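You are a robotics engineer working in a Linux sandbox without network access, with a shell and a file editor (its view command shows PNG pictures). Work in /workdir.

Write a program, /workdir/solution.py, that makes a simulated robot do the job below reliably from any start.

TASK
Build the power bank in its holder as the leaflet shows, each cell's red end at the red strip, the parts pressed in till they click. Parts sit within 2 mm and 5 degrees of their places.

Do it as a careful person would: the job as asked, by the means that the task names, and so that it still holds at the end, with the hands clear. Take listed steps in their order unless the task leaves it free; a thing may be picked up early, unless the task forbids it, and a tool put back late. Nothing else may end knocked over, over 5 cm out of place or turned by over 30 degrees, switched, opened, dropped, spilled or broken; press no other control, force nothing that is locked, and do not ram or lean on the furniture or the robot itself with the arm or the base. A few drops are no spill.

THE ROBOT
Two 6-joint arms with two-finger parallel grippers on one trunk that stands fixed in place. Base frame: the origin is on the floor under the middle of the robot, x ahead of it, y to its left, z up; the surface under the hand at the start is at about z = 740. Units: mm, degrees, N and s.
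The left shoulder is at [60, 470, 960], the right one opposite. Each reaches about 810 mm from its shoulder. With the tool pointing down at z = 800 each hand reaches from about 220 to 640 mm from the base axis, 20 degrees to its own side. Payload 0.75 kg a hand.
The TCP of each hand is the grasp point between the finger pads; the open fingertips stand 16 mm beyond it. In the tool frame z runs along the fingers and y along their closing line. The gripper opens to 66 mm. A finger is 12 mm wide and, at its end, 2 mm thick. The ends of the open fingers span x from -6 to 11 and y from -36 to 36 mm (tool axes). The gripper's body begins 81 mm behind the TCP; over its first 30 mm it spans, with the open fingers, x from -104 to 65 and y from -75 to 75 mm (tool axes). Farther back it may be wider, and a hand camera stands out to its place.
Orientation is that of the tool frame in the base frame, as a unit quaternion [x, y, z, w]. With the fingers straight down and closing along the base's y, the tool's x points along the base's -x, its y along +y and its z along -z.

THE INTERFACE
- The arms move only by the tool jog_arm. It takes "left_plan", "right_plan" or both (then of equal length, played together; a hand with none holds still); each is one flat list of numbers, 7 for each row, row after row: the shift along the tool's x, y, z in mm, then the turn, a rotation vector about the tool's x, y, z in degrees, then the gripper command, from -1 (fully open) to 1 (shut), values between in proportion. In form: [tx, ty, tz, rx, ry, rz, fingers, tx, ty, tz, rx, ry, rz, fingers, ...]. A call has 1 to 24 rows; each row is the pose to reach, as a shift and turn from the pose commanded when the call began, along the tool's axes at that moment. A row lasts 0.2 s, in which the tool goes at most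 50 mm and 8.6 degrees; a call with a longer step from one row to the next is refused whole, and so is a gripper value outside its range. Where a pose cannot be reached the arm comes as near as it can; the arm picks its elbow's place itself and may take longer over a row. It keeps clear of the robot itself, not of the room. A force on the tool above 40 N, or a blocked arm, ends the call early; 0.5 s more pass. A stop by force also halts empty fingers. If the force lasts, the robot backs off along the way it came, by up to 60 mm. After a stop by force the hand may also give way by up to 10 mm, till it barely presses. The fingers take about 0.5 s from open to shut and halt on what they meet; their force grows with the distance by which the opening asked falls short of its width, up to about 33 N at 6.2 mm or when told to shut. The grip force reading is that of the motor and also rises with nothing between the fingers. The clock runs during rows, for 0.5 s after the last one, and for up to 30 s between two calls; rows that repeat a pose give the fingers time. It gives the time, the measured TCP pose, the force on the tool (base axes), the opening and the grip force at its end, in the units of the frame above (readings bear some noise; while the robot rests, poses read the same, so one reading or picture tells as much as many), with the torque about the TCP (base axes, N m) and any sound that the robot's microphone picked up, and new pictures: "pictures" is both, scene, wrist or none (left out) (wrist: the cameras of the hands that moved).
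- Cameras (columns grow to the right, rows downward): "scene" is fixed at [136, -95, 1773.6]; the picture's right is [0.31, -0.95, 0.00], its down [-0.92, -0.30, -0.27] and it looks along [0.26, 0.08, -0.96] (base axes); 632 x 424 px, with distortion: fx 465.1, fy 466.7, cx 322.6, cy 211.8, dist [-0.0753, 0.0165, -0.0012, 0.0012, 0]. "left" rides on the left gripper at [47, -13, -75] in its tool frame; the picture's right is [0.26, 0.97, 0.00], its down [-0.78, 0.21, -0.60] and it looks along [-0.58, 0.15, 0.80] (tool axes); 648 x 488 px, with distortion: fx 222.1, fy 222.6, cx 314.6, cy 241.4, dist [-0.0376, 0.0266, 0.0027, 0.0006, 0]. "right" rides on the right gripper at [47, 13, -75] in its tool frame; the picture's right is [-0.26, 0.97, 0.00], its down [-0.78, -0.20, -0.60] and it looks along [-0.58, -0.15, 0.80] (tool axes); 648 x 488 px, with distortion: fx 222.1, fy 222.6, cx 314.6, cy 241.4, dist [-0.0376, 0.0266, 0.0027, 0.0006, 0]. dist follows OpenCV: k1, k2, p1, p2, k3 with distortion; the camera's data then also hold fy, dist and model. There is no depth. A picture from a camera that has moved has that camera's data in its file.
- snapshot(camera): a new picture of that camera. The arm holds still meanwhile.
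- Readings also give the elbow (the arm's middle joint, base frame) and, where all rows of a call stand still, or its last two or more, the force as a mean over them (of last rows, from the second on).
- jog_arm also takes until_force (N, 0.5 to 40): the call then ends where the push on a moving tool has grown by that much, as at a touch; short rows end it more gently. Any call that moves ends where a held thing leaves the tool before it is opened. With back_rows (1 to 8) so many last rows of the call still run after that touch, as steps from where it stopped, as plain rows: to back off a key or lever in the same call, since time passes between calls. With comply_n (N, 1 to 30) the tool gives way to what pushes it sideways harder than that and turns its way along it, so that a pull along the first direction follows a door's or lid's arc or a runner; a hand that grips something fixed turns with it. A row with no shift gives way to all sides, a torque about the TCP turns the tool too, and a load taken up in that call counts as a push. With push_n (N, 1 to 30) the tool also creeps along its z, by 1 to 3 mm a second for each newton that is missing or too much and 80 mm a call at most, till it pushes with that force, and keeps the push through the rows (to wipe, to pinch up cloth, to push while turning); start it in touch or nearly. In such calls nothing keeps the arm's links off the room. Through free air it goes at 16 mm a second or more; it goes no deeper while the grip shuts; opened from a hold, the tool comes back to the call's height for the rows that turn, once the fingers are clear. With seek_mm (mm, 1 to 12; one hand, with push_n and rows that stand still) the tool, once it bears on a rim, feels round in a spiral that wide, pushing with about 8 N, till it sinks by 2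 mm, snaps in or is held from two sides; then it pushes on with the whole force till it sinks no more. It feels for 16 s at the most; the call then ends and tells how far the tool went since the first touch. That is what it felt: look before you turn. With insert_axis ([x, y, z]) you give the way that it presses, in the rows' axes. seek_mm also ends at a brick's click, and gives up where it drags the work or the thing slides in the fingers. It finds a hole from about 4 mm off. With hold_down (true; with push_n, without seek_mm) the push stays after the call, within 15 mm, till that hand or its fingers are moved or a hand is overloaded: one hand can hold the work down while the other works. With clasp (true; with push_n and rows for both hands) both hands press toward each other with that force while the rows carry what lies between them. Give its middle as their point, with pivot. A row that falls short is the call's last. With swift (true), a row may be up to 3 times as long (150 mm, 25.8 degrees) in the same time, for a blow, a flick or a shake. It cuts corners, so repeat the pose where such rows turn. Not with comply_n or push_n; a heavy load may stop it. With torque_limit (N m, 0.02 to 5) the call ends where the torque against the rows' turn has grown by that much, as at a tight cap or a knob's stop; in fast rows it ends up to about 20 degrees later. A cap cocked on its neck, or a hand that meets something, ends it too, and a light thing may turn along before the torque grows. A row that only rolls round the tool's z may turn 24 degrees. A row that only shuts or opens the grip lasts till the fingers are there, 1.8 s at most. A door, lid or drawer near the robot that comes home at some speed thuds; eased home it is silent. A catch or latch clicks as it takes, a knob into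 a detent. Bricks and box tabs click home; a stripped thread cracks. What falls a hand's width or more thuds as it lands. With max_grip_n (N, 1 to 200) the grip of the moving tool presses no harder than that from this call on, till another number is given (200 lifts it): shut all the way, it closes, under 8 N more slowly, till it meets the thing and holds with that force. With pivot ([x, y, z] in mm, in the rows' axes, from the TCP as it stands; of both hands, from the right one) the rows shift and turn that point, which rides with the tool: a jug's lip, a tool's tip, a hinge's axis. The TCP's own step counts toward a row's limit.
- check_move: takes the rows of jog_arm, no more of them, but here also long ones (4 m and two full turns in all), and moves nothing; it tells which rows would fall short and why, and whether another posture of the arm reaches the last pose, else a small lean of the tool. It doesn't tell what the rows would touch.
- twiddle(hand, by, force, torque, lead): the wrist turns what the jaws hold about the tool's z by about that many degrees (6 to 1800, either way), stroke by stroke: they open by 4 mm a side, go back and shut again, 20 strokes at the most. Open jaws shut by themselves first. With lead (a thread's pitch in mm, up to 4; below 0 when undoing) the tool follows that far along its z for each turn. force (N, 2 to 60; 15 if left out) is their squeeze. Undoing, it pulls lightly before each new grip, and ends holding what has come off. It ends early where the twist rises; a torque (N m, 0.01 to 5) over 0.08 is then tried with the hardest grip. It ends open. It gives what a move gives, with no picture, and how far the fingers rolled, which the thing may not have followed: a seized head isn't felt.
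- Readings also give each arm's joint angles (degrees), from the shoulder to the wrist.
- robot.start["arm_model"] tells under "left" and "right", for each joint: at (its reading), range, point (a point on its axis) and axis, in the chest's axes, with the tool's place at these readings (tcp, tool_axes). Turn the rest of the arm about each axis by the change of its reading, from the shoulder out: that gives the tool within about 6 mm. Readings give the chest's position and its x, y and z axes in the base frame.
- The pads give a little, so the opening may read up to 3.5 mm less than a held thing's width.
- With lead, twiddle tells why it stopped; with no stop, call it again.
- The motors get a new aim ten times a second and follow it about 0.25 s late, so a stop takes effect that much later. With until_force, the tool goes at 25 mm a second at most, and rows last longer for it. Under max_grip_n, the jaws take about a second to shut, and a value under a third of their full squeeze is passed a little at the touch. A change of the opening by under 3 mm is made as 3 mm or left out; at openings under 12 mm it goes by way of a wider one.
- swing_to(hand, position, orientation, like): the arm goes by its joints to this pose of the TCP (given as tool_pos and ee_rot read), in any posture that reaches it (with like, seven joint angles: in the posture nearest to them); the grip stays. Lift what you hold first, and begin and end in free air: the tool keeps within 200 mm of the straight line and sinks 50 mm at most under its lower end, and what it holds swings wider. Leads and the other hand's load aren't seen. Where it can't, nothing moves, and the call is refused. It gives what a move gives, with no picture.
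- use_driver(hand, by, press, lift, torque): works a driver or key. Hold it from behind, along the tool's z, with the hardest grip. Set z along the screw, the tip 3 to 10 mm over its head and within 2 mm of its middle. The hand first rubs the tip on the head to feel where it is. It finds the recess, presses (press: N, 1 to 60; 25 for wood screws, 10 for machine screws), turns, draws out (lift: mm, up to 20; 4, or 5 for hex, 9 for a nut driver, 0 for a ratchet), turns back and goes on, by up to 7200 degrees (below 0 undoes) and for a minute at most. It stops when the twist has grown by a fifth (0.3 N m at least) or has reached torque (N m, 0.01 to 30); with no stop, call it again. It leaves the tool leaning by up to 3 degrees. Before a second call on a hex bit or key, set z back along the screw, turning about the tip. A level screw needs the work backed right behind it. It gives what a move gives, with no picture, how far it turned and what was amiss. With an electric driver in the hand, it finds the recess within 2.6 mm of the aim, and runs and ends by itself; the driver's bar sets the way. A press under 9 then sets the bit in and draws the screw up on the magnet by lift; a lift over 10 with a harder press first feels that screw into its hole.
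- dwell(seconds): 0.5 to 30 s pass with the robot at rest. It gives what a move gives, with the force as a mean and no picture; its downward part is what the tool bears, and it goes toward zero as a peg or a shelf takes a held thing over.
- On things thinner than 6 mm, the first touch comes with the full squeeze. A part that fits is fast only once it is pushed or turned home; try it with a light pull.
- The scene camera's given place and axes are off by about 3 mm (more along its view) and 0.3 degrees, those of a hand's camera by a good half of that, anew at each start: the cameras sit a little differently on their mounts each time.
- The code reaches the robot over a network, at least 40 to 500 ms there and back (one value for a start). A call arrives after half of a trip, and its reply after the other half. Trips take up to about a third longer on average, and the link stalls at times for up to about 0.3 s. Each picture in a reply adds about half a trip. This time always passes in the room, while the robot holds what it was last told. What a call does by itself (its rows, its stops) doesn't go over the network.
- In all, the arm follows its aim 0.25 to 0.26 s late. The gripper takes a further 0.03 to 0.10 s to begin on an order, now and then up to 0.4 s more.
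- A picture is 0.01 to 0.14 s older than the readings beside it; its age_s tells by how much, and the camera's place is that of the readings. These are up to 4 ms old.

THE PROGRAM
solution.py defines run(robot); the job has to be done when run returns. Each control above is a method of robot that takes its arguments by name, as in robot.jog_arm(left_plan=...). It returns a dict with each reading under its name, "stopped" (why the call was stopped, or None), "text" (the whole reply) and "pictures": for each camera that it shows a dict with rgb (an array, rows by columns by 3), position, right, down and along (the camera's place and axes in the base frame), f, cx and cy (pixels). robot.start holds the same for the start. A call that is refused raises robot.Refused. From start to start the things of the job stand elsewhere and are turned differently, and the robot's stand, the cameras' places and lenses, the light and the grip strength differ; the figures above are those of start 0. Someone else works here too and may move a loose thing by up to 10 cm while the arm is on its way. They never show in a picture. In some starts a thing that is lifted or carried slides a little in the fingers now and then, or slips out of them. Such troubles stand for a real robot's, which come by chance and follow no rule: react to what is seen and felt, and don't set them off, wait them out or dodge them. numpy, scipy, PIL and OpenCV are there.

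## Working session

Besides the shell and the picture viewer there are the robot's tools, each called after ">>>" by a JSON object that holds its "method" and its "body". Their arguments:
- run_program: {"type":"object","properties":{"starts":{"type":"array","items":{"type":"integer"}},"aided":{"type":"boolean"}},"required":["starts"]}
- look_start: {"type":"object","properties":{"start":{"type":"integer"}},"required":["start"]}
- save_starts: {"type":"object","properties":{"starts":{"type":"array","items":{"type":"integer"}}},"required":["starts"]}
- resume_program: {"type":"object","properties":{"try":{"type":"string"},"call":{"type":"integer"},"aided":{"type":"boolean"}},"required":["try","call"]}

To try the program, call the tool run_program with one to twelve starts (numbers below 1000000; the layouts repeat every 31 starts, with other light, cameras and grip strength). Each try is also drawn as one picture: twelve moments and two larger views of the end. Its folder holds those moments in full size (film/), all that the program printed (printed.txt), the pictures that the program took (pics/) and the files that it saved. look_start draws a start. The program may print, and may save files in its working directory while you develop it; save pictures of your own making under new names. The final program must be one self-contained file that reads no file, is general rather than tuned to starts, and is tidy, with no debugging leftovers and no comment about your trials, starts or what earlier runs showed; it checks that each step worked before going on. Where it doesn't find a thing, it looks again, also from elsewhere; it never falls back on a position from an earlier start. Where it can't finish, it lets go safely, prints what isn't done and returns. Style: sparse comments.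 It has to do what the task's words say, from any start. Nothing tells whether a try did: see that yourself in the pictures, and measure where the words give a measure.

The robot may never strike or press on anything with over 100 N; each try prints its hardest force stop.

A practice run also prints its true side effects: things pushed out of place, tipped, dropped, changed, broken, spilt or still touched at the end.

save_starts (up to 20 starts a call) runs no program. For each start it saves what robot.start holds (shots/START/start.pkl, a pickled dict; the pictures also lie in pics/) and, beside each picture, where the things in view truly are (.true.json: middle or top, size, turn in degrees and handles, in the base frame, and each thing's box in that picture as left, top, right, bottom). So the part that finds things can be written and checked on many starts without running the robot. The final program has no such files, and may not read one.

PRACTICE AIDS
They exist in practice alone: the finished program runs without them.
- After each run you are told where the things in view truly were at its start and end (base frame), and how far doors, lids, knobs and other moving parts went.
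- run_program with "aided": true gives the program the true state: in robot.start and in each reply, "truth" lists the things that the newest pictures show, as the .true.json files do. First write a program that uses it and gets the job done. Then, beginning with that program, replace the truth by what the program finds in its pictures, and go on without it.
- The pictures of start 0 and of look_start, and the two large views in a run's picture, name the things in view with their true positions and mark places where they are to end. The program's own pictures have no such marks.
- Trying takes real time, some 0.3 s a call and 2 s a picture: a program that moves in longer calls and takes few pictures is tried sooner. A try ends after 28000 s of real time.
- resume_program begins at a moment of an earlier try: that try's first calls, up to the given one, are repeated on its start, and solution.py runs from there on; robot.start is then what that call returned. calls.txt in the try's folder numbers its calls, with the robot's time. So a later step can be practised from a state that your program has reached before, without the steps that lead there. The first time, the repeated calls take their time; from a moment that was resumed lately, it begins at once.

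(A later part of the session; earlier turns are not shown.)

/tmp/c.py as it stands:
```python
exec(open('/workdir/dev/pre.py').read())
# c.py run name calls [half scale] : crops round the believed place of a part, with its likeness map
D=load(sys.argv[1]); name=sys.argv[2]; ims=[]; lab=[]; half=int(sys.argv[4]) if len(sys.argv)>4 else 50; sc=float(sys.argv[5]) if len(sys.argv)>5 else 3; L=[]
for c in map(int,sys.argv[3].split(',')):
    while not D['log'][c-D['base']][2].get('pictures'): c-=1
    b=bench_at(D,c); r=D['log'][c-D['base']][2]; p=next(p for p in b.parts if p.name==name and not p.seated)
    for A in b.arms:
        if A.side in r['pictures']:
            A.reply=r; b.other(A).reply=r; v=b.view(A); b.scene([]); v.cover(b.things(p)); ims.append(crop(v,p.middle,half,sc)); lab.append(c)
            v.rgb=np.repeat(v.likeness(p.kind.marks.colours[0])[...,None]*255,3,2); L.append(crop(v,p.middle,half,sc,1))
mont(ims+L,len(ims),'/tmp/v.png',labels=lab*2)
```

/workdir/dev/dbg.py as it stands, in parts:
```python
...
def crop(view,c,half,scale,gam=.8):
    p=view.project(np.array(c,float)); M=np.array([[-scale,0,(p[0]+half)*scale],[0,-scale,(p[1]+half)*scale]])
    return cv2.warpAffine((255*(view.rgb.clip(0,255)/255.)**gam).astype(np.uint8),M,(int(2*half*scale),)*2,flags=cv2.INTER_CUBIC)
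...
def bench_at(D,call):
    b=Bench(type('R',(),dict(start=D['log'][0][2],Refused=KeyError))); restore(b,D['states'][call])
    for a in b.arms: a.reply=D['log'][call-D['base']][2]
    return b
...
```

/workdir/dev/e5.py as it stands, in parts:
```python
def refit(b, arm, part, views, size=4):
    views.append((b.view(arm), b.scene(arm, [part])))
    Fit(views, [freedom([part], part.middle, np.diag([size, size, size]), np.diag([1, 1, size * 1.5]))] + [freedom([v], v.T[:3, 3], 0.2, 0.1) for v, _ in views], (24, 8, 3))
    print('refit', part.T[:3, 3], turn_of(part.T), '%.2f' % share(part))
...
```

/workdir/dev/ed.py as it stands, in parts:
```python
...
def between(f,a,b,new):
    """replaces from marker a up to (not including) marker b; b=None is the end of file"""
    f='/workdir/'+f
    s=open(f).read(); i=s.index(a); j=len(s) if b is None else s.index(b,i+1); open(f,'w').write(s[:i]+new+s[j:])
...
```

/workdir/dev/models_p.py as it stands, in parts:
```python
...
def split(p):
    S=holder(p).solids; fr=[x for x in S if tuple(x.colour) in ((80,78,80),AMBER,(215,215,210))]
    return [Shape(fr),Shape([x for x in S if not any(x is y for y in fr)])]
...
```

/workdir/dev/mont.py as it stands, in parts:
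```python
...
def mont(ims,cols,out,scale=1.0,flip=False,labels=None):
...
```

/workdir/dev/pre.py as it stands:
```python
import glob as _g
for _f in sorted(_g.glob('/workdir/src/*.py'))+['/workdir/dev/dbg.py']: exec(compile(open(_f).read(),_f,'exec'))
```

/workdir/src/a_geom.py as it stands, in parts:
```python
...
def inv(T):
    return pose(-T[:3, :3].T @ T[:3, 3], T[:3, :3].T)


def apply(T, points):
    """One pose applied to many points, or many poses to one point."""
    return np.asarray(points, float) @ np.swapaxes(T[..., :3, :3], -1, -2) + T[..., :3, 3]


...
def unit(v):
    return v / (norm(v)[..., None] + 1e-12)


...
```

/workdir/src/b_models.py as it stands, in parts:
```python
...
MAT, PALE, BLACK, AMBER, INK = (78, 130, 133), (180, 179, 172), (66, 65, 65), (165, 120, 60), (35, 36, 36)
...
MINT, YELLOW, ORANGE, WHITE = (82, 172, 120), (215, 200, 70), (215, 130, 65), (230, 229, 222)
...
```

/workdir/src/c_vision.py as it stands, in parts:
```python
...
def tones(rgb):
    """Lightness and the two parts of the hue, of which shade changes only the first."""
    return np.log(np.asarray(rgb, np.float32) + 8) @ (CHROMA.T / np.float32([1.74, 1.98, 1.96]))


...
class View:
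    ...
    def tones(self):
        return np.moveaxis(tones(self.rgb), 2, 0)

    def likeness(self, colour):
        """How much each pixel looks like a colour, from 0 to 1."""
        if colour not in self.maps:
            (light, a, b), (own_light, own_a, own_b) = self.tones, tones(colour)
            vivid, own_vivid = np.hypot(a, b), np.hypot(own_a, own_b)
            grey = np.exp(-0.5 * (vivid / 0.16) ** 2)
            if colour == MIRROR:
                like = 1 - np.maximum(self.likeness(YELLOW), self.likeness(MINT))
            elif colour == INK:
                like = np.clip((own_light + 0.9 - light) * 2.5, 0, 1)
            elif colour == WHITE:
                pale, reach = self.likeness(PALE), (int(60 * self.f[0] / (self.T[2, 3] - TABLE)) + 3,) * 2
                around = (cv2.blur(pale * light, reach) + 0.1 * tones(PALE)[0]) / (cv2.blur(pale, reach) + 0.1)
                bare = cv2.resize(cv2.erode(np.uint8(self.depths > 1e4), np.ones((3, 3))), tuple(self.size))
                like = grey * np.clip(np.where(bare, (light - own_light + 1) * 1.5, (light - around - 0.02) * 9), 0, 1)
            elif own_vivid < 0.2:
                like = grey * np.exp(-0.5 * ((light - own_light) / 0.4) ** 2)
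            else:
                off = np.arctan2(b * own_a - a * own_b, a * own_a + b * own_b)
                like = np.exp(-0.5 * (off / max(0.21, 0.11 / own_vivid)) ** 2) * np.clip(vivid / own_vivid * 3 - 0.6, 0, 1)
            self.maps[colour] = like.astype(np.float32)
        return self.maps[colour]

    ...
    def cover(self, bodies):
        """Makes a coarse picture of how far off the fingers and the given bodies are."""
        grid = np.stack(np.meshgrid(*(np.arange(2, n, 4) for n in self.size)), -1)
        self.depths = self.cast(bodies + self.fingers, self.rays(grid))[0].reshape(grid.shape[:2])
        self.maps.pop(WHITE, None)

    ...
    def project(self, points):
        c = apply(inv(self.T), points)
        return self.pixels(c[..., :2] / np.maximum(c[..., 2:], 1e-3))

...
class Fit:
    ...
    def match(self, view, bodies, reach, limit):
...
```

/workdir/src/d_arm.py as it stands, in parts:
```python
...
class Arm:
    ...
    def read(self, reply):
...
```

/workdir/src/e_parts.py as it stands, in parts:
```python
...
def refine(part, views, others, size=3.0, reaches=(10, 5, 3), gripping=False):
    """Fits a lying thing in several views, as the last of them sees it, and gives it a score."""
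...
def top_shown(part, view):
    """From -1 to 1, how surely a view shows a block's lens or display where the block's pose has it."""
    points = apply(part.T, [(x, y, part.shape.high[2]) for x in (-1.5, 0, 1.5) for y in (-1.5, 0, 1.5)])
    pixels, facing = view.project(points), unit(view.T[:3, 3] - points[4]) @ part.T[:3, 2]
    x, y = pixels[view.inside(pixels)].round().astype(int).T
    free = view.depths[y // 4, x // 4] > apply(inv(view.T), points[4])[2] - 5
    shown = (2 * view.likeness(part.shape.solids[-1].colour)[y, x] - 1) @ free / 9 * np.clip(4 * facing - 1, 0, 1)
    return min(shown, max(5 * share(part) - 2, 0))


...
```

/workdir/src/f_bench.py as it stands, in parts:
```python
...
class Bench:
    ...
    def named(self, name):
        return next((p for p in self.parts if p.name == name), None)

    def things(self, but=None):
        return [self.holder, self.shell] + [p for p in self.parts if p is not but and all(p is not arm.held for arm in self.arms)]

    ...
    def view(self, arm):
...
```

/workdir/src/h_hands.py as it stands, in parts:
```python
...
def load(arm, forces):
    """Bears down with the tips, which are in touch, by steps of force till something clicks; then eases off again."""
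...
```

View /tmp/v.png

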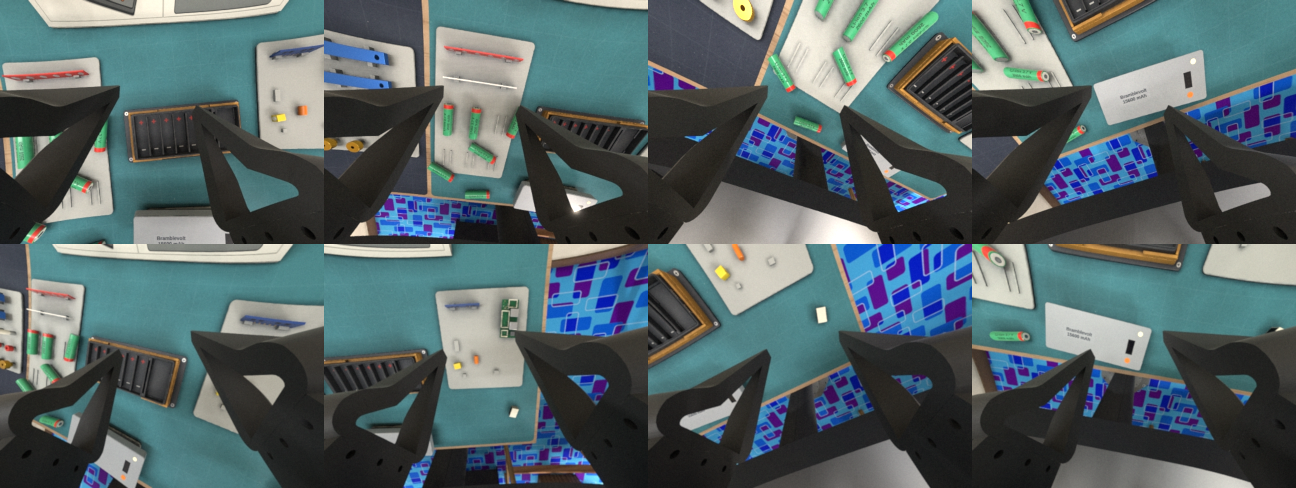

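```bash
cd /workdir; sed -i 's/p=next(p for p in b.parts if p.name==name and not p.seated)/p=next((p for p in b.parts if p.name==name and not p.seated),globals().get("p"))/' /tmp/c.py; rm /tmp/v.png; python /tmp/c.py 067_start2 gauge 147,151,157,163,167 45 3
```

```text
(no output)
```

View /tmp/v.png

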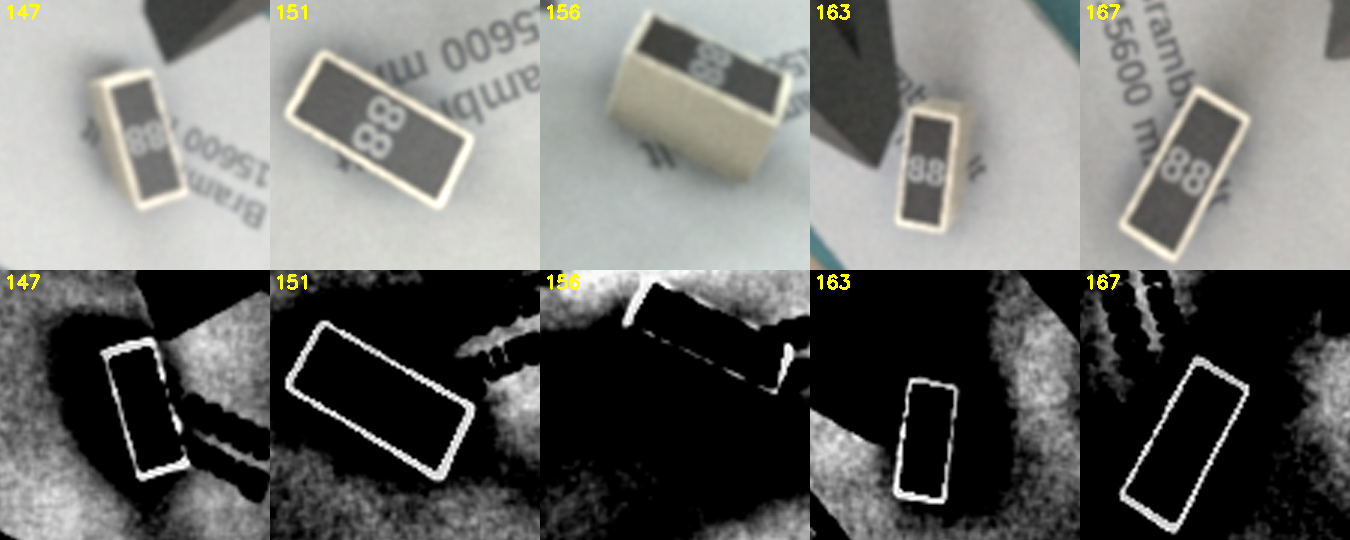

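```bash
cd /workdir; cat > /tmp/g.py <<'EOF'
exec(open('/workdir/dev/pre.py').read())
import re
ims=[];lab=[];S=[]
for f in sorted(_g.glob('/workdir/runs/06[067]_*/trace.txt')):
    run=f.split('/')[-2]; name=None; D=None; n=0
    for l in open(f):
        m=re.match(r'\d+ PLAN (\w+)',l)
        if m: name=m.group(1)
        m=re.match(r'(\d+)  refit.* sc (\S+) sh (\S+) \[(.*?)\] z\[(.*?)\]',l)
        if m and name=='gauge' and float(m.group(4).split()[2])>770 and n<1:
            n+=1; D=D or load(run); c=int(m.group(1)); b=bench_at(D,c); r=D['log'][c-D['base']][2]; p=b.named('gauge'); A=next(A for A in b.arms if A.side in r['pictures']); v=b.view(A)
            ims.append(crop(v,p.middle,35,2.8)); lab.append('%s %s %s'%(run[9:],m.group(2),m.group(3))); S.append((run,c))
mont(ims,7,'/tmp/v.png',labels=lab); print(S)
EOF
python /tmp/g.py
```

```text
[('060_start0', 158), ('060_start1', 129), ('060_start5', 150), ('060_start6', 126), ('066_start0', 138), ('066_start10', 145), ('066_start7', 140), ('066_start8', 149), ('066_start9', 136), ('067_start14', 167), ('067_start2', 147), ('067_start21', 130), ('067_start24', 181), ('067_start9', 141)]
```

View /tmp/v.png

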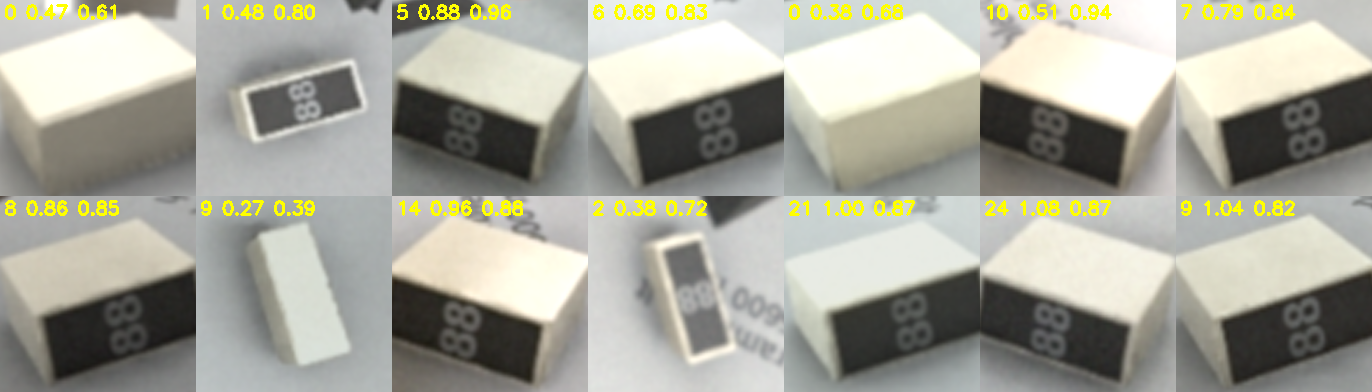

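```bash
cd /workdir; cat > /tmp/g2.py <<'EOF'
exec(open('/workdir/dev/pre.py').read())
S=[('060_start0', 158), ('060_start1', 129), ('060_start5', 150), ('060_start6', 126), ('066_start0', 138), ('066_start10', 145), ('066_start7', 140), ('066_start8', 149), ('066_start9', 136), ('067_start14', 167), ('067_start2', 147), ('067_start21', 130), ('067_start24', 181), ('067_start9', 141),('067_start2',151),('067_start2',156)]
out=[]; ims=[]
for run,c in S:
    D=load(run); b=bench_at(D,c); r=D['log'][c-D['base']][2]; p=b.named('gauge'); A=next(A for A in b.arms if A.side in r['pictures']); v=b.view(A); o=b.things(p); v.cover(o)
    if c>150 and run=='067_start2': p.T=bench_at(D,147).named('gauge').T
    refine(p,[v],o,4,(20,8,3),True); out.append('%.2f/%.2f'%(p.score,top_shown(p,v)))
    v.rgb=np.repeat(v.likeness(WHITE)[...,None]*255,3,2); ims.append(crop(v,p.middle,50,1.6,1))
print(*out); mont(ims,8,'/tmp/v.png')
EOF
python /tmp/g2.py; ./e <<'EOF'
between(C,"                around = (cv2.blur(pale * light","            elif own_vivid",'''                lighter, warmer = (tone - (cv2.blur(pale * tone, reach) + 0.1 * usual) / (cv2.blur(pale, reach) + 0.1)
                                   for tone, usual in zip((light, b), tones(PALE)[::2]))
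                bare = cv2.resize(cv2.erode(np.uint8(self.depths > 1e4), np.ones((3, 3))), tuple(self.size))
                like = grey * np.clip(np.where(bare, (light - own_light + 1) * 1.5, 9 * np.maximum(lighter, 0) + 14 * warmer - 0.25), 0, 1)
''')
sub(E,"    points = apply(part.T, [(x, y, part.shape.high[2]) for x in (-1.5, 0, 1.5) for y in (-1.5, 0, 1.5)])\n    pixels, facing = view.project(points), unit(view.T[:3, 3] - points[4]) @ part.T[:3, 2]",
"    top = part.shape.solids[-1]\n    points = apply(part.T, top.points.max(0) * [(x, y, 1) for x in (-0.55, 0.55) for y in (-0.3, -0.1, 0.1, 0.3)])\n    pixels, facing = view.project(points), unit(view.T[:3, 3] - points.mean(0)) @ part.T[:3, 2]")
sub(E,"apply(inv(view.T), points[4])[2] - 5","apply(inv(view.T), points)[:, 2].min() - 5")
sub(E,"view.likeness(part.shape.solids[-1].colour)[y, x] - 1) @ free / 9 *","view.likeness(top.colour)[y, x] - 1) @ free / len(points) *")
EOF
python /tmp/g2.py
```

```text
0.49/-0.94 0.53/-0.96 1.03/1.00 0.78/0.90 0.40/-1.00 0.71/0.96 0.84/0.76 0.99/1.00 0.40/-1.00 0.98/0.93 0.38/-1.00 0.98/0.98 1.09/0.66 1.04/0.96 0.62/-0.96 0.15/-0.96
0.56/-0.95 0.56/0.68 1.19/1.00 0.96/1.00 0.67/-1.00 0.79/1.00 1.01/1.00 1.09/1.00 0.40/-1.00 1.04/1.00 0.54/-0.57 1.16/1.00 1.18/1.00 1.13/1.00 0.66/-0.33 0.78/1.00
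```

View /tmp/v.png

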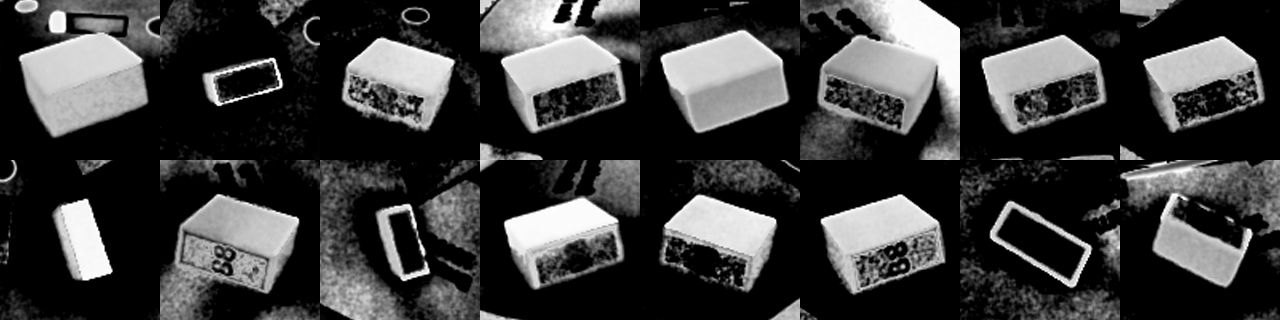

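```bash
cd /workdir; ./e <<'EOF'
sub(C,"(own_light + 0.9 - light) * 2.5","(own_light + 1.07 - light) * 2.5")
sub(C,"9 * np.maximum(lighter, 0) + 14 * warmer - 0.25)","9 * np.maximum(lighter, 0) + 14 * warmer * (1 - self.likeness(INK)) - 0.25)")
EOF
python /tmp/g2.py; sed -i 's/r.\\d+ EXAMINE (torch) True/r'"'"'\\d+ EXAMINE (gauge) True/' /tmp/top.py; grep -n "EXAMINE (" /tmp/top.py | cut -c1-80; (python /tmp/top.py 066_start7 066_start8 066_start9 066_start10 067_start2 067_start9 067_start14 067_start19 067_start21 067_start24 > /tmp/o1 2>&1 &  python /tmp/top.py 060_start0 060_start1 060_start3 060_start5 060_start6 > /tmp/o2 2>&1; wait); cat /tmp/o1 /tmp/o2 | sed 's/was \[.*\] now/now/' | cut -c1-200
```

```text
0.72/-0.16 0.58/1.00 1.16/1.00 0.93/1.00 0.68/-1.00 0.79/1.00 0.99/1.00 1.03/1.00 0.40/-1.00 1.08/1.00 0.58/0.28 1.10/1.00 1.19/1.00 1.13/1.00 0.71/0.51 0.79/1.00
11:        m=re.match(r'\d+ EXAMINE (gauge) True.*z(\[.*?\]) (h\S+) (true.*)',l)
066_start7 gauge [123, 124, 125] True now [-0.4 -0.9 -0. ] -112  751] t90 y173 746-757 own [-0. -0.  1.] other max 0.0 scores 3.23 3.01
066_start8 gauge [130, 132] more now [0.9 0.5 0. ] 30 745] t90 y-149 740-751 own [-0. -0.] other max -0.0 scores 2.37 2.06
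066_start9 gauge [111, 112, 114, 115, 117] True now [0.4 0.9 0. ] 68 751] t90 y-139 746-757 own [-0. -0.  0. -0. -0.] other max -0.0 scores 5.56 5.40
066_start9 gauge [141, 144, 147, 148, 150] True now [ 0.  0. -1.] 27 781] t180 y113 773-790 own [-0. -0. -0. -0. -0.] other max -0.0 scores 5.08 3.66
066_start10 gauge [118, 120, 122, 123, 125] True now [-0.9 -0.4  0. ] -155 8 745] t90 y26 740-751 own [-0. -0.  1.] other max 0.0 scores 3.00 2.71
067_start2 gauge [124, 125, 127, 129, 131] True now [0.3 1.  0. ] 72 745] t90 y-107 740-751 own [-0.  0. -0. -0. -0.] other max -0.0 scores 5.49 5.07
Traceback (most recent call last):
  File "/tmp/top.py", line 23, in <module>
    dirs=[rec[-n+k][0] for k in range(n)]; k0=np.argmax(S.sum(0)+1.5*R.sum(0))
          ~~~^^^^^^
IndexError: list index out of range
060_start0 gauge [136, 137, 139, 140, 142] True now [-0.8 -0.6  0. ] -142   745] t90 y37 740-751 own [-0. -0.  1.] other max 0.0 scores 3.32 3.21
060_start0 gauge [164, 165] True now [ 0.5 -0.9  0. ] -61 779] t90 y-160 773-784 own [-0.  1.] other max 0.0 scores 2.22 1.97
060_start1 gauge [109, 111, 113, 114, 116] True now [ 1.  -0.1  0. ] -5 751] t90 y-147 746-757 own [-0. -0.  0. -0. -0.] other max -0.0 scores 5.02 4.84
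060_start3 gauge [123, 125] True now [-0.4  0.9  0. ] 111  745] t90 y-68 740-751 own [-0.  1.] other max 0.0 scores 2.49 1.93
060_start3 gauge [126, 127] True now [-0.4  0.9  0. ] 111  745] t90 y-68 740-751 own [0.5 1. ] other max 0.0 scores 2.59 1.98
060_start3 gauge [128, 129] True now [-0.4  0.9  0. ] 111  745] t90 y-68 740-751 own [0.5 1. ] other max 0.0 scores 2.61 2.00
060_start5 gauge [128, 130, 132] True now [-0.7 -0.7 -0. ] -138  751] t90 y-90 746-757 own [-0.   0.9] other max 0.0 scores 2.17 2.00
060_start6 gauge [108, 109, 112] True now [ 0.5 -0.8  0. ] -57  745] t90 y123 740-751 own [-0.  1.] other max 0.0 scores 2.40 2.02
Traceback (most recent call last):
  File "/tmp/top.py", line 26, in <module>
    mont(IM,7,'/tmp/v.png',labels=LB)
    ~~~~^^^^^^^^^^^^^^^^^^^^^^^^^^^^^
  File "/workdir/dev/mont.py", line 9, in mont
    h=max(i.shape[0] for i in o); w=max(i.shape[1] for i in o)
ValueError: max() iterable argument is empty
```

```bash
cd /workdir && ls && wc -l src/*.py && cat mk && cat e && ls runs | tail -20
```

```text
dev
e
mk
pics
runs
shots
solution.py
src
start0
v
   185 src/a_geom.py
    98 src/b_models.py
   322 src/c_vision.py
   214 src/d_arm.py
   232 src/e_parts.py
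   335 src/f_bench.py
   139 src/g_plan.py
   369 src/h_hands.py
    94 src/hh_awkward.py
   138 src/i_lid.py
   117 src/j_job.py
  2243 total
#!/bin/bash
# mk runner "cfg dict"
cd /workdir; echo "CFG=dict($2)" > /tmp/cfg.py; python dev/build.py dev/rec.py dev/trace.py /tmp/cfg.py dev/$1.py; python -c "import solution"
#!/bin/bash
(cat /workdir/dev/ed.py; cat) | python -
060_start5
060_start6
060_start8
061_start5
062_start1
063_start6
064_start5
065_start3
066_start0
066_start10
066_start2
066_start7
066_start8
066_start9
067_start14
067_start19
067_start2
067_start21
067_start24
067_start9
```

```bash
cd /workdir && cat src/e_parts.py
```

```text
# ---------------------------------------------------------------- the parts: their places and the ways to hold them

def grasps(close, width, tips, tilts, rise=5, cost=0.0, along=-Z):
    """Tool poses in a part's frame that pinch along an axis, tilted about it, with their widths and costs."""
    found = []
    for tip, tilt, flip in itertools.product(np.reshape(tips, (-1, 3)), tilts, SIDES):
        z = turn(close * tilt) @ along
        R = np.c_[np.cross(close * flip, z), close * flip, z]
        found.append((pose(tip + Z * rise * abs(np.sin(np.radians(tilt))) - R @ TIP, R), width, cost + abs(tip[0]) / 60))
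    return found


def small_grasps(close, width, height):
    tilts = [0, 12, 24, 36, 42, 48, 54, 66, 78, 90, 102, 114, 126, 138, 156, 180]
    return [g for sign in SIDES for tilt in tilts[sign < 0:]
            for g in grasps(close, width, Z * height + turn(close * sign * tilt) @ Z * 1.2 * (tilt > 20), [sign * tilt], 0)]


def end_grasps(length, tilts, cost=1):
    """Grips from end to end, good only for fetching a part that lies."""
    return [g for tilt in tilts for g in grasps(Z, length, Z * length / 2 - turn(Z * tilt) @ X, [tilt], 0, cost, X)]


TILTS = np.arange(-48, 49, 8)
UPRIGHT, ON_FACE, ON_SIDE, UPSIDE_DOWN = (pose(rotation=turn(v)) for v in (0 * X, 90 * X, 90 * Y, 180 * X))
STRIP_GRIPS = -56, -44, -30, -15, 0, 15, 30, 44, 56
HALF_TURN = [UPRIGHT, flat(0, 0, 0, 180)]


class Kind:
    """A sort of thing: how it looks and may lie, the turns that leave it the same, and the ways to hold it."""

    def __init__(self, name, colour, lies=(UPRIGHT,), symmetries=(UPRIGHT,), grips=(), rests=(), drop=1, entry=1.7, count=1, turn=180):
        self.name, self.shape, self.entry, self.count, self.turn = name, SHAPES[name], entry, count, turn
        self.step = np.clip(np.sort(self.shape.high - self.shape.low)[1] / 4, 3, 14)
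        self.marks, self.sketch = Marks(self.shape, colour, 140, 1.5 + self.step / 3), Marks(self.shape, colour, 30, 1.5 + self.step)
        self.lies, self.symmetries, self.rests, self.drop = np.array(lies), np.array(symmetries), rests, drop
        self.grips, self.widths, self.costs = (np.array([g[k] for g in grips]) for k in range(3))
        self.axis, self.thin = {'cell': X, 'button': Z}.get(name), bool(self.shape.high[1] < 2)
        self.nose, self.small, self.room = 8 * (name == 'cell'), bool(self.shape.radius < 20), 6.5 if name == 'charger' else 9

    def likes(self, T, other):
        """The pose that looks the same as T and is turned least from another."""
        options = T @ self.symmetries
        if self.axis is not None:
            options = [S @ pose(rotation=turn(self.axis * twist_about(inv(S) @ other, self.axis))) for S in options]
        return min(options, key=lambda S: gap(S, other)[1])


def twist_about(T, axis):
    q = Rotation.from_matrix(T[:3, :3]).as_quat()
    return wrap(2 * np.degrees(np.arctan2(q[:3] @ axis, q[3])))


def plate(name, colour, thickness, places):
    return Kind(name, colour, (UPRIGHT, ON_FACE), HALF_TURN, grasps(Y, thickness, [(x, 0, 10.5) for x in places], TILTS), drop=3, entry=9, turn=90)


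KINDS = {kind.name: kind for kind in (
    Kind('holder', AMBER, turn=30), Kind('short tray', PALE, turn=60), Kind('long tray', PALE, turn=45), Kind('lid', STEEL),
    Kind('cell', MINT, symmetries=[pose(rotation=turn(X * a)) for a in (0, -10, 10, -20, 20, -30, 30)],
         grips=grasps(Y, 18, [(x, 0, -3) for x in (-24, -12, 0, 12, 24)], TILTS, 4), rests=[UPRIGHT], drop=10, entry=16, count=6),
    Kind('charger', GREEN, grips=grasps(X, 34.1, (0, -7.5, 4.4), TILTS), rests=[UPRIGHT]),
    plate('red strip', RED, 2, STRIP_GRIPS), plate('white strip', WHITE, 2, STRIP_GRIPS),
    plate('guard', BLUE, 3, (-23, -12, 0, 12, 23)),
    Kind('torch', YELLOW, (UPRIGHT, ON_SIDE, ON_FACE, UPSIDE_DOWN), HALF_TURN,
         small_grasps(X, 10, 7) + small_grasps(Y, 12, 7) + end_grasps(14, range(0, 180, 12), 8), (UPRIGHT, ON_SIDE, ON_FACE)),
    Kind('button', ORANGE, (UPRIGHT, ON_FACE),
         [flat(0, 0, 0, yaw) @ end for yaw in range(0, 360, 15) for end in (UPRIGHT, shifted(UPSIDE_DOWN, 17 * Z))],
         small_grasps(X, 9, 8.5) + end_grasps(17, [0]), (UPRIGHT, ON_FACE, UPSIDE_DOWN)),
    Kind('gauge', WHITE, (UPRIGHT, ON_FACE, ON_SIDE, UPSIDE_DOWN), HALF_TURN,
         small_grasps(X, 26, 8) + small_grasps(Y, 11, 8) + end_grasps(16, range(6, 180, 12)), (UPRIGHT, ON_FACE)))}
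LEVELS = {SHAPES['long tray']: [6], SHAPES['short tray']: [6, 15], SHAPES['lid']: [13], SHAPES['shell']: [FLOOR, 26]}
RACKS = {'charger': ('short tray', flat(45, -47.5, 15, -4)), 'guard': ('short tray', flat(73.5, 35.7, 6, 90)),
         'red strip': ('long tray', flat(118, 0, 6, 90)), 'white strip': ('long tray', flat(72, 0, 6, 90))}
TRAYS = SHAPES['long tray'], SHAPES['short tray']
BOARD = flat(0, POCKET, FLOOR + 0.5, 0)
STEPS = [('charger', BOARD)] + [(name, BOARD @ flat(*SOCKETS[name][:2], 2.5, 0)) for name in ('torch', 'gauge', 'button')] + \
        [('guard', flat(0, SLOT, FLOOR, 0)), ('red strip', flat(34.1, 20.7, FLOOR, 90)), ('white strip', flat(-34.1, 20.7, FLOOR, 90))] + \
        [('cell', flat(0, y, FLOOR + 9, 0)) for y in BAYS[::-1]] + [('lid', flat(0, 0, 25.9, 0))]


class Part(Body):
    def __init__(self, name, T):
        super().__init__(SHAPES[name], T)
        self.name, self.kind, self.symmetries = name, KINDS[name], KINDS[name].symmetries
        self.seated, self.score, self.failures = False, 0, 0

    @property
    def foot(self):
        return apply(self.T, self.shape.points)[:, 2].min()


def resting(shape, T, level):
    """The pose raised or lowered till the shape stands on a level."""
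    return shifted(T, Z * (level - apply(T, shape.points)[:, 2].min()))


def levelled(part):
    """The pose of a small part set square on the face that it nearly lies on."""
    axis = max(part.T[:3, :3].T if part.kind.axis is None else [part.T[:3, :3] @ part.kind.axis], key=lambda v: abs(v[2]))
    square = Z * np.sign(axis[2]) if abs(axis[2]) > 0.55 else axis * (1, 1, 0)
    return turned(part.T, unit(np.cross(axis, square)) * angle_between(axis, square), part.middle)


# ---------------------------------------------------------------- finding things in pictures

def borne(points, supports, level):
    """Which of the points have something right under them at a level, and room above."""
    def distances(z):
        p = np.c_[points, np.full(len(points), z)]
        return np.min([np.full(len(p), z - TABLE)] + [b.shape.distances(apply(inv(b.T), p)) for b in supports], 0)
    return (distances(level) < 3) & (distances(level + 3) > -2)


def levels_of(supports):
    return {TABLE} | {round(b.T[2, 3] + h) for b in supports for h in LEVELS.get(b.shape, [])}


def lowered(part, view, level):
    """The part's pose moved along the line of sight till it stands on a level."""
    ray = part.middle - view.T[:3, 3]
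    return shifted(part.T, ray / ray[2] * (level - part.foot))


def candidates(kind, lies, views, supports, region, limit):
    """Rough poses at which a thing's colours agree with the views, the best first."""
    shape, marks, step, poses = kind.shape, kind.marks, kind.step, []
    yaws = np.linspace(-180, 180, int(np.clip(6 * shape.radius / step, 12, 60)), endpoint=False)
    turns = np.array([flat(0, 0, 0, yaw) for yaw in yaws if abs(yaw) <= kind.turn])
    pixels = [np.argwhere(v.likeness(marks.colours[0])[::2, ::2] > 0.5)[:, ::-1] * 2 for v in views]
    levels = levels_of([] if shape in TRAYS else supports)
    for lie, level, stand in itertools.product(lies, levels, (0, 20) if kind.name == 'lid' else (0,)):
        T = resting(shape, lie, level + stand)
        middle = apply(T, shape.middle)
        seeds = np.vstack([np.zeros((0, 3))] + [v.on_level(p, middle[2]) for v, p in zip(views, pixels) if len(p)])
        seeds = np.rint(seeds[region(seeds), :2] / step).astype(int)
        votes = np.zeros((512, 512), np.float32)
        np.add.at(votes, tuple(seeds.T + 200), 1)
        votes = cv2.blur(votes, (9, 9) if kind.name == 'holder' else (3, 3))
        seeds = np.argwhere(votes > 0.15)
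        seeds = (seeds[np.argsort(-votes[tuple(seeds.T)])] - 200) * step
        seeds = seeds[borne(seeds, supports, level)][:1500]
        found = np.tile(turns @ shifted(T, -middle * (1, 1, 0)), (len(seeds), 1, 1, 1))
        found[..., :2, 3] += seeds[:, None]
        poses.append(found.reshape(-1, 4, 4))
    poses, rng = np.concatenate(poses), np.random.default_rng(0)
    for body, u in itertools.product(supports, (-0.7, 0, 0.7)):
        spine = apply(inv(body.T), apply(poses, shape.middle + X * u * shape.high[0]))
        near = np.flatnonzero(((spine > body.shape.low - 5) & (spine < body.shape.high + 5)).all(1))
        poses = np.delete(poses, near[body.shape.distances(spine[near]) < min(shape.high - shape.middle) - 5], 0)
    for pattern in (kind.sketch, marks):
        poses = poses[np.argsort(-pattern.agreement(poses, views)[0])[:1500]]
    poses = distinct(kind, poses, 3 * limit + 6)
    for size in (0.7, 0.5, 0.35, 0.2) if len(poses) else ():
        steps = rng.normal(size=(50, 4)) * size * (step, step, 2.5, yaws[1] - yaws[0]) * (np.arange(50) > 0)[:, None]
        slides = rng.normal(size=50) * size * shape.high[0] / 7 * (np.arange(50) % 2)
        tried = np.array([[shifted(turned(T, Z * s[3], apply(T, shape.middle)), s[:3] + T[:3, 0] * (1, 1, 0) * slide)
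                           for s, slide in zip(steps, slides)] for T in poses])
        score = marks.agreement(tried.reshape(-1, 4, 4), views)[0].reshape(len(poses), -1)
        poses = tried[np.arange(len(poses)), score.argmax(1)][np.argsort(-score.max(1))]
    return distinct(kind, poses, limit)


def distinct(kind, poses, limit):
    """The first of the poses that differ from one another."""
    kept = []
    while len(poses) and len(kept) < limit:
        kept.append(poses[0])
        near = norm(apply(poses, kind.shape.middle) - apply(poses[0], kind.shape.middle)) < max(6, kind.shape.radius / 3)
        same = (poses[0] @ kind.symmetries)[:, None, :3, :3]
        alike = (poses[:, :3, :3] * same).sum((2, 3)).max(0) > 1 + 2 * np.cos(np.radians(30))
        poses = poses[~(near & alike)]
    return np.array(kept)


def refine(part, views, others, size=3.0, reaches=(10, 5, 3), gripping=False):
    """Fits a lying thing in several views, as the last of them sees it, and gives it a score."""
    lean = size / 2 if gripping else 2 * size if part.shape.radius < 70 else min(size / 4, 0.8)
    if part.kind.small:  # its lean cannot be told well enough from pictures
        part.T, lean = levelled(part), 0
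    shifts, axes = (size, size, min(size, 4)), np.diag([lean, lean, min(3 * size, 60 * size / part.shape.radius)])
    if gripping and part.kind.thin:  # edge-on, little but its heading and its place across can be told
        shifts, axes = part.T[:3, :3].T * [[size / 8], [size], [size / 8]], part.T[None, :3, 2] * size / 2
    if part.kind.axis is not None:
        along = part.T[:3, :3] @ part.kind.axis
        axes = (axes - np.outer(axes @ along, along)).round(6)
    for body in others:
        body.fitted = False
    part.fitted = True
    seeing = [v for v in views if part.kind.marks.agreement(part.T[None], [v])[1][0] > 0.15]
    starts = [v.T for v in seeing]
    Fit([(v, [part] + others) for v in seeing],
        [freedom([part], part.middle, shifts, axes)] + [freedom([v], v.T[:3, 3], 0.002 * norm(v.T[:3, 3] - part.middle), 0.1) for v in seeing], reaches, 250)
    weights = (0.3, 0.8) if part.name == 'white strip' else (1, 0.5)  # in shade it has the colour of its tray
    part.score = np.dot(weights, (part.kind.marks.agreement(part.T[None], views)[0][0], share(part)))
    if seeing:
        part.T = starts[-1] @ inv(seeing[-1].T) @ part.T
    for view, T in zip(seeing, starts):
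        view.T = T
    if part.shape in TRAYS:
        part.T = flat(*part.T[:2, 3], TABLE, heading(part.T[:3, 0]))
    if part.kind.thin and part.T[2, 2] > 0.95:  # a slight lean is hard to see, and the fingers take it out
        part.T = turned(part.T, -part.T[:3, 0] * np.degrees(np.arcsin(part.T[2, 1])), apply(part.T, 13 * Z))


def top_shown(part, view):
    """From -1 to 1, how surely a view shows a block's lens or display where the block's pose has it."""
    top = part.shape.solids[-1]
    points = apply(part.T, top.points.max(0) * [(x, y, 1) for x in (-0.55, 0.55) for y in (-0.3, -0.1, 0.1, 0.3)])
    pixels, facing = view.project(points), unit(view.T[:3, 3] - points.mean(0)) @ part.T[:3, 2]
    x, y = pixels[view.inside(pixels)].round().astype(int).T
    free = view.depths[y // 4, x // 4] > apply(inv(view.T), points)[:, 2].min() - 5
    shown = (2 * view.likeness(top.colour)[y, x] - 1) @ free / len(points) * np.clip(4 * facing - 1, 0, 1)
    return min(shown, max(5 * share(part) - 2, 0))


def search(name, views, others, region, wanted=1, lies=None, hints=()):
    """The likeliest places of a kind of thing, fitted and scored, the best first."""
    kind = KINDS[name]
    for view in views if region or hints else ():
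        view.cover(others)
    rough = candidates(kind, kind.lies if lies is None else lies, views, others, region, wanted + 2) if region else []
    found = [Part(name, T) for T in [*hints, *rough]]
    for k, part in enumerate(found):
        if kind.shape in TRAYS:
            refine(part, views, others, 15, (36, 12))
        refine(part, views, others)
        part.score += 0.2 * (k < len(hints))
    return sorted((p for p in found if p.score > 0.5 + 0.2 * kind.small and share(p) > (0.55 if name == 'white strip' else 0.25)), key=lambda p: -p.score)
```

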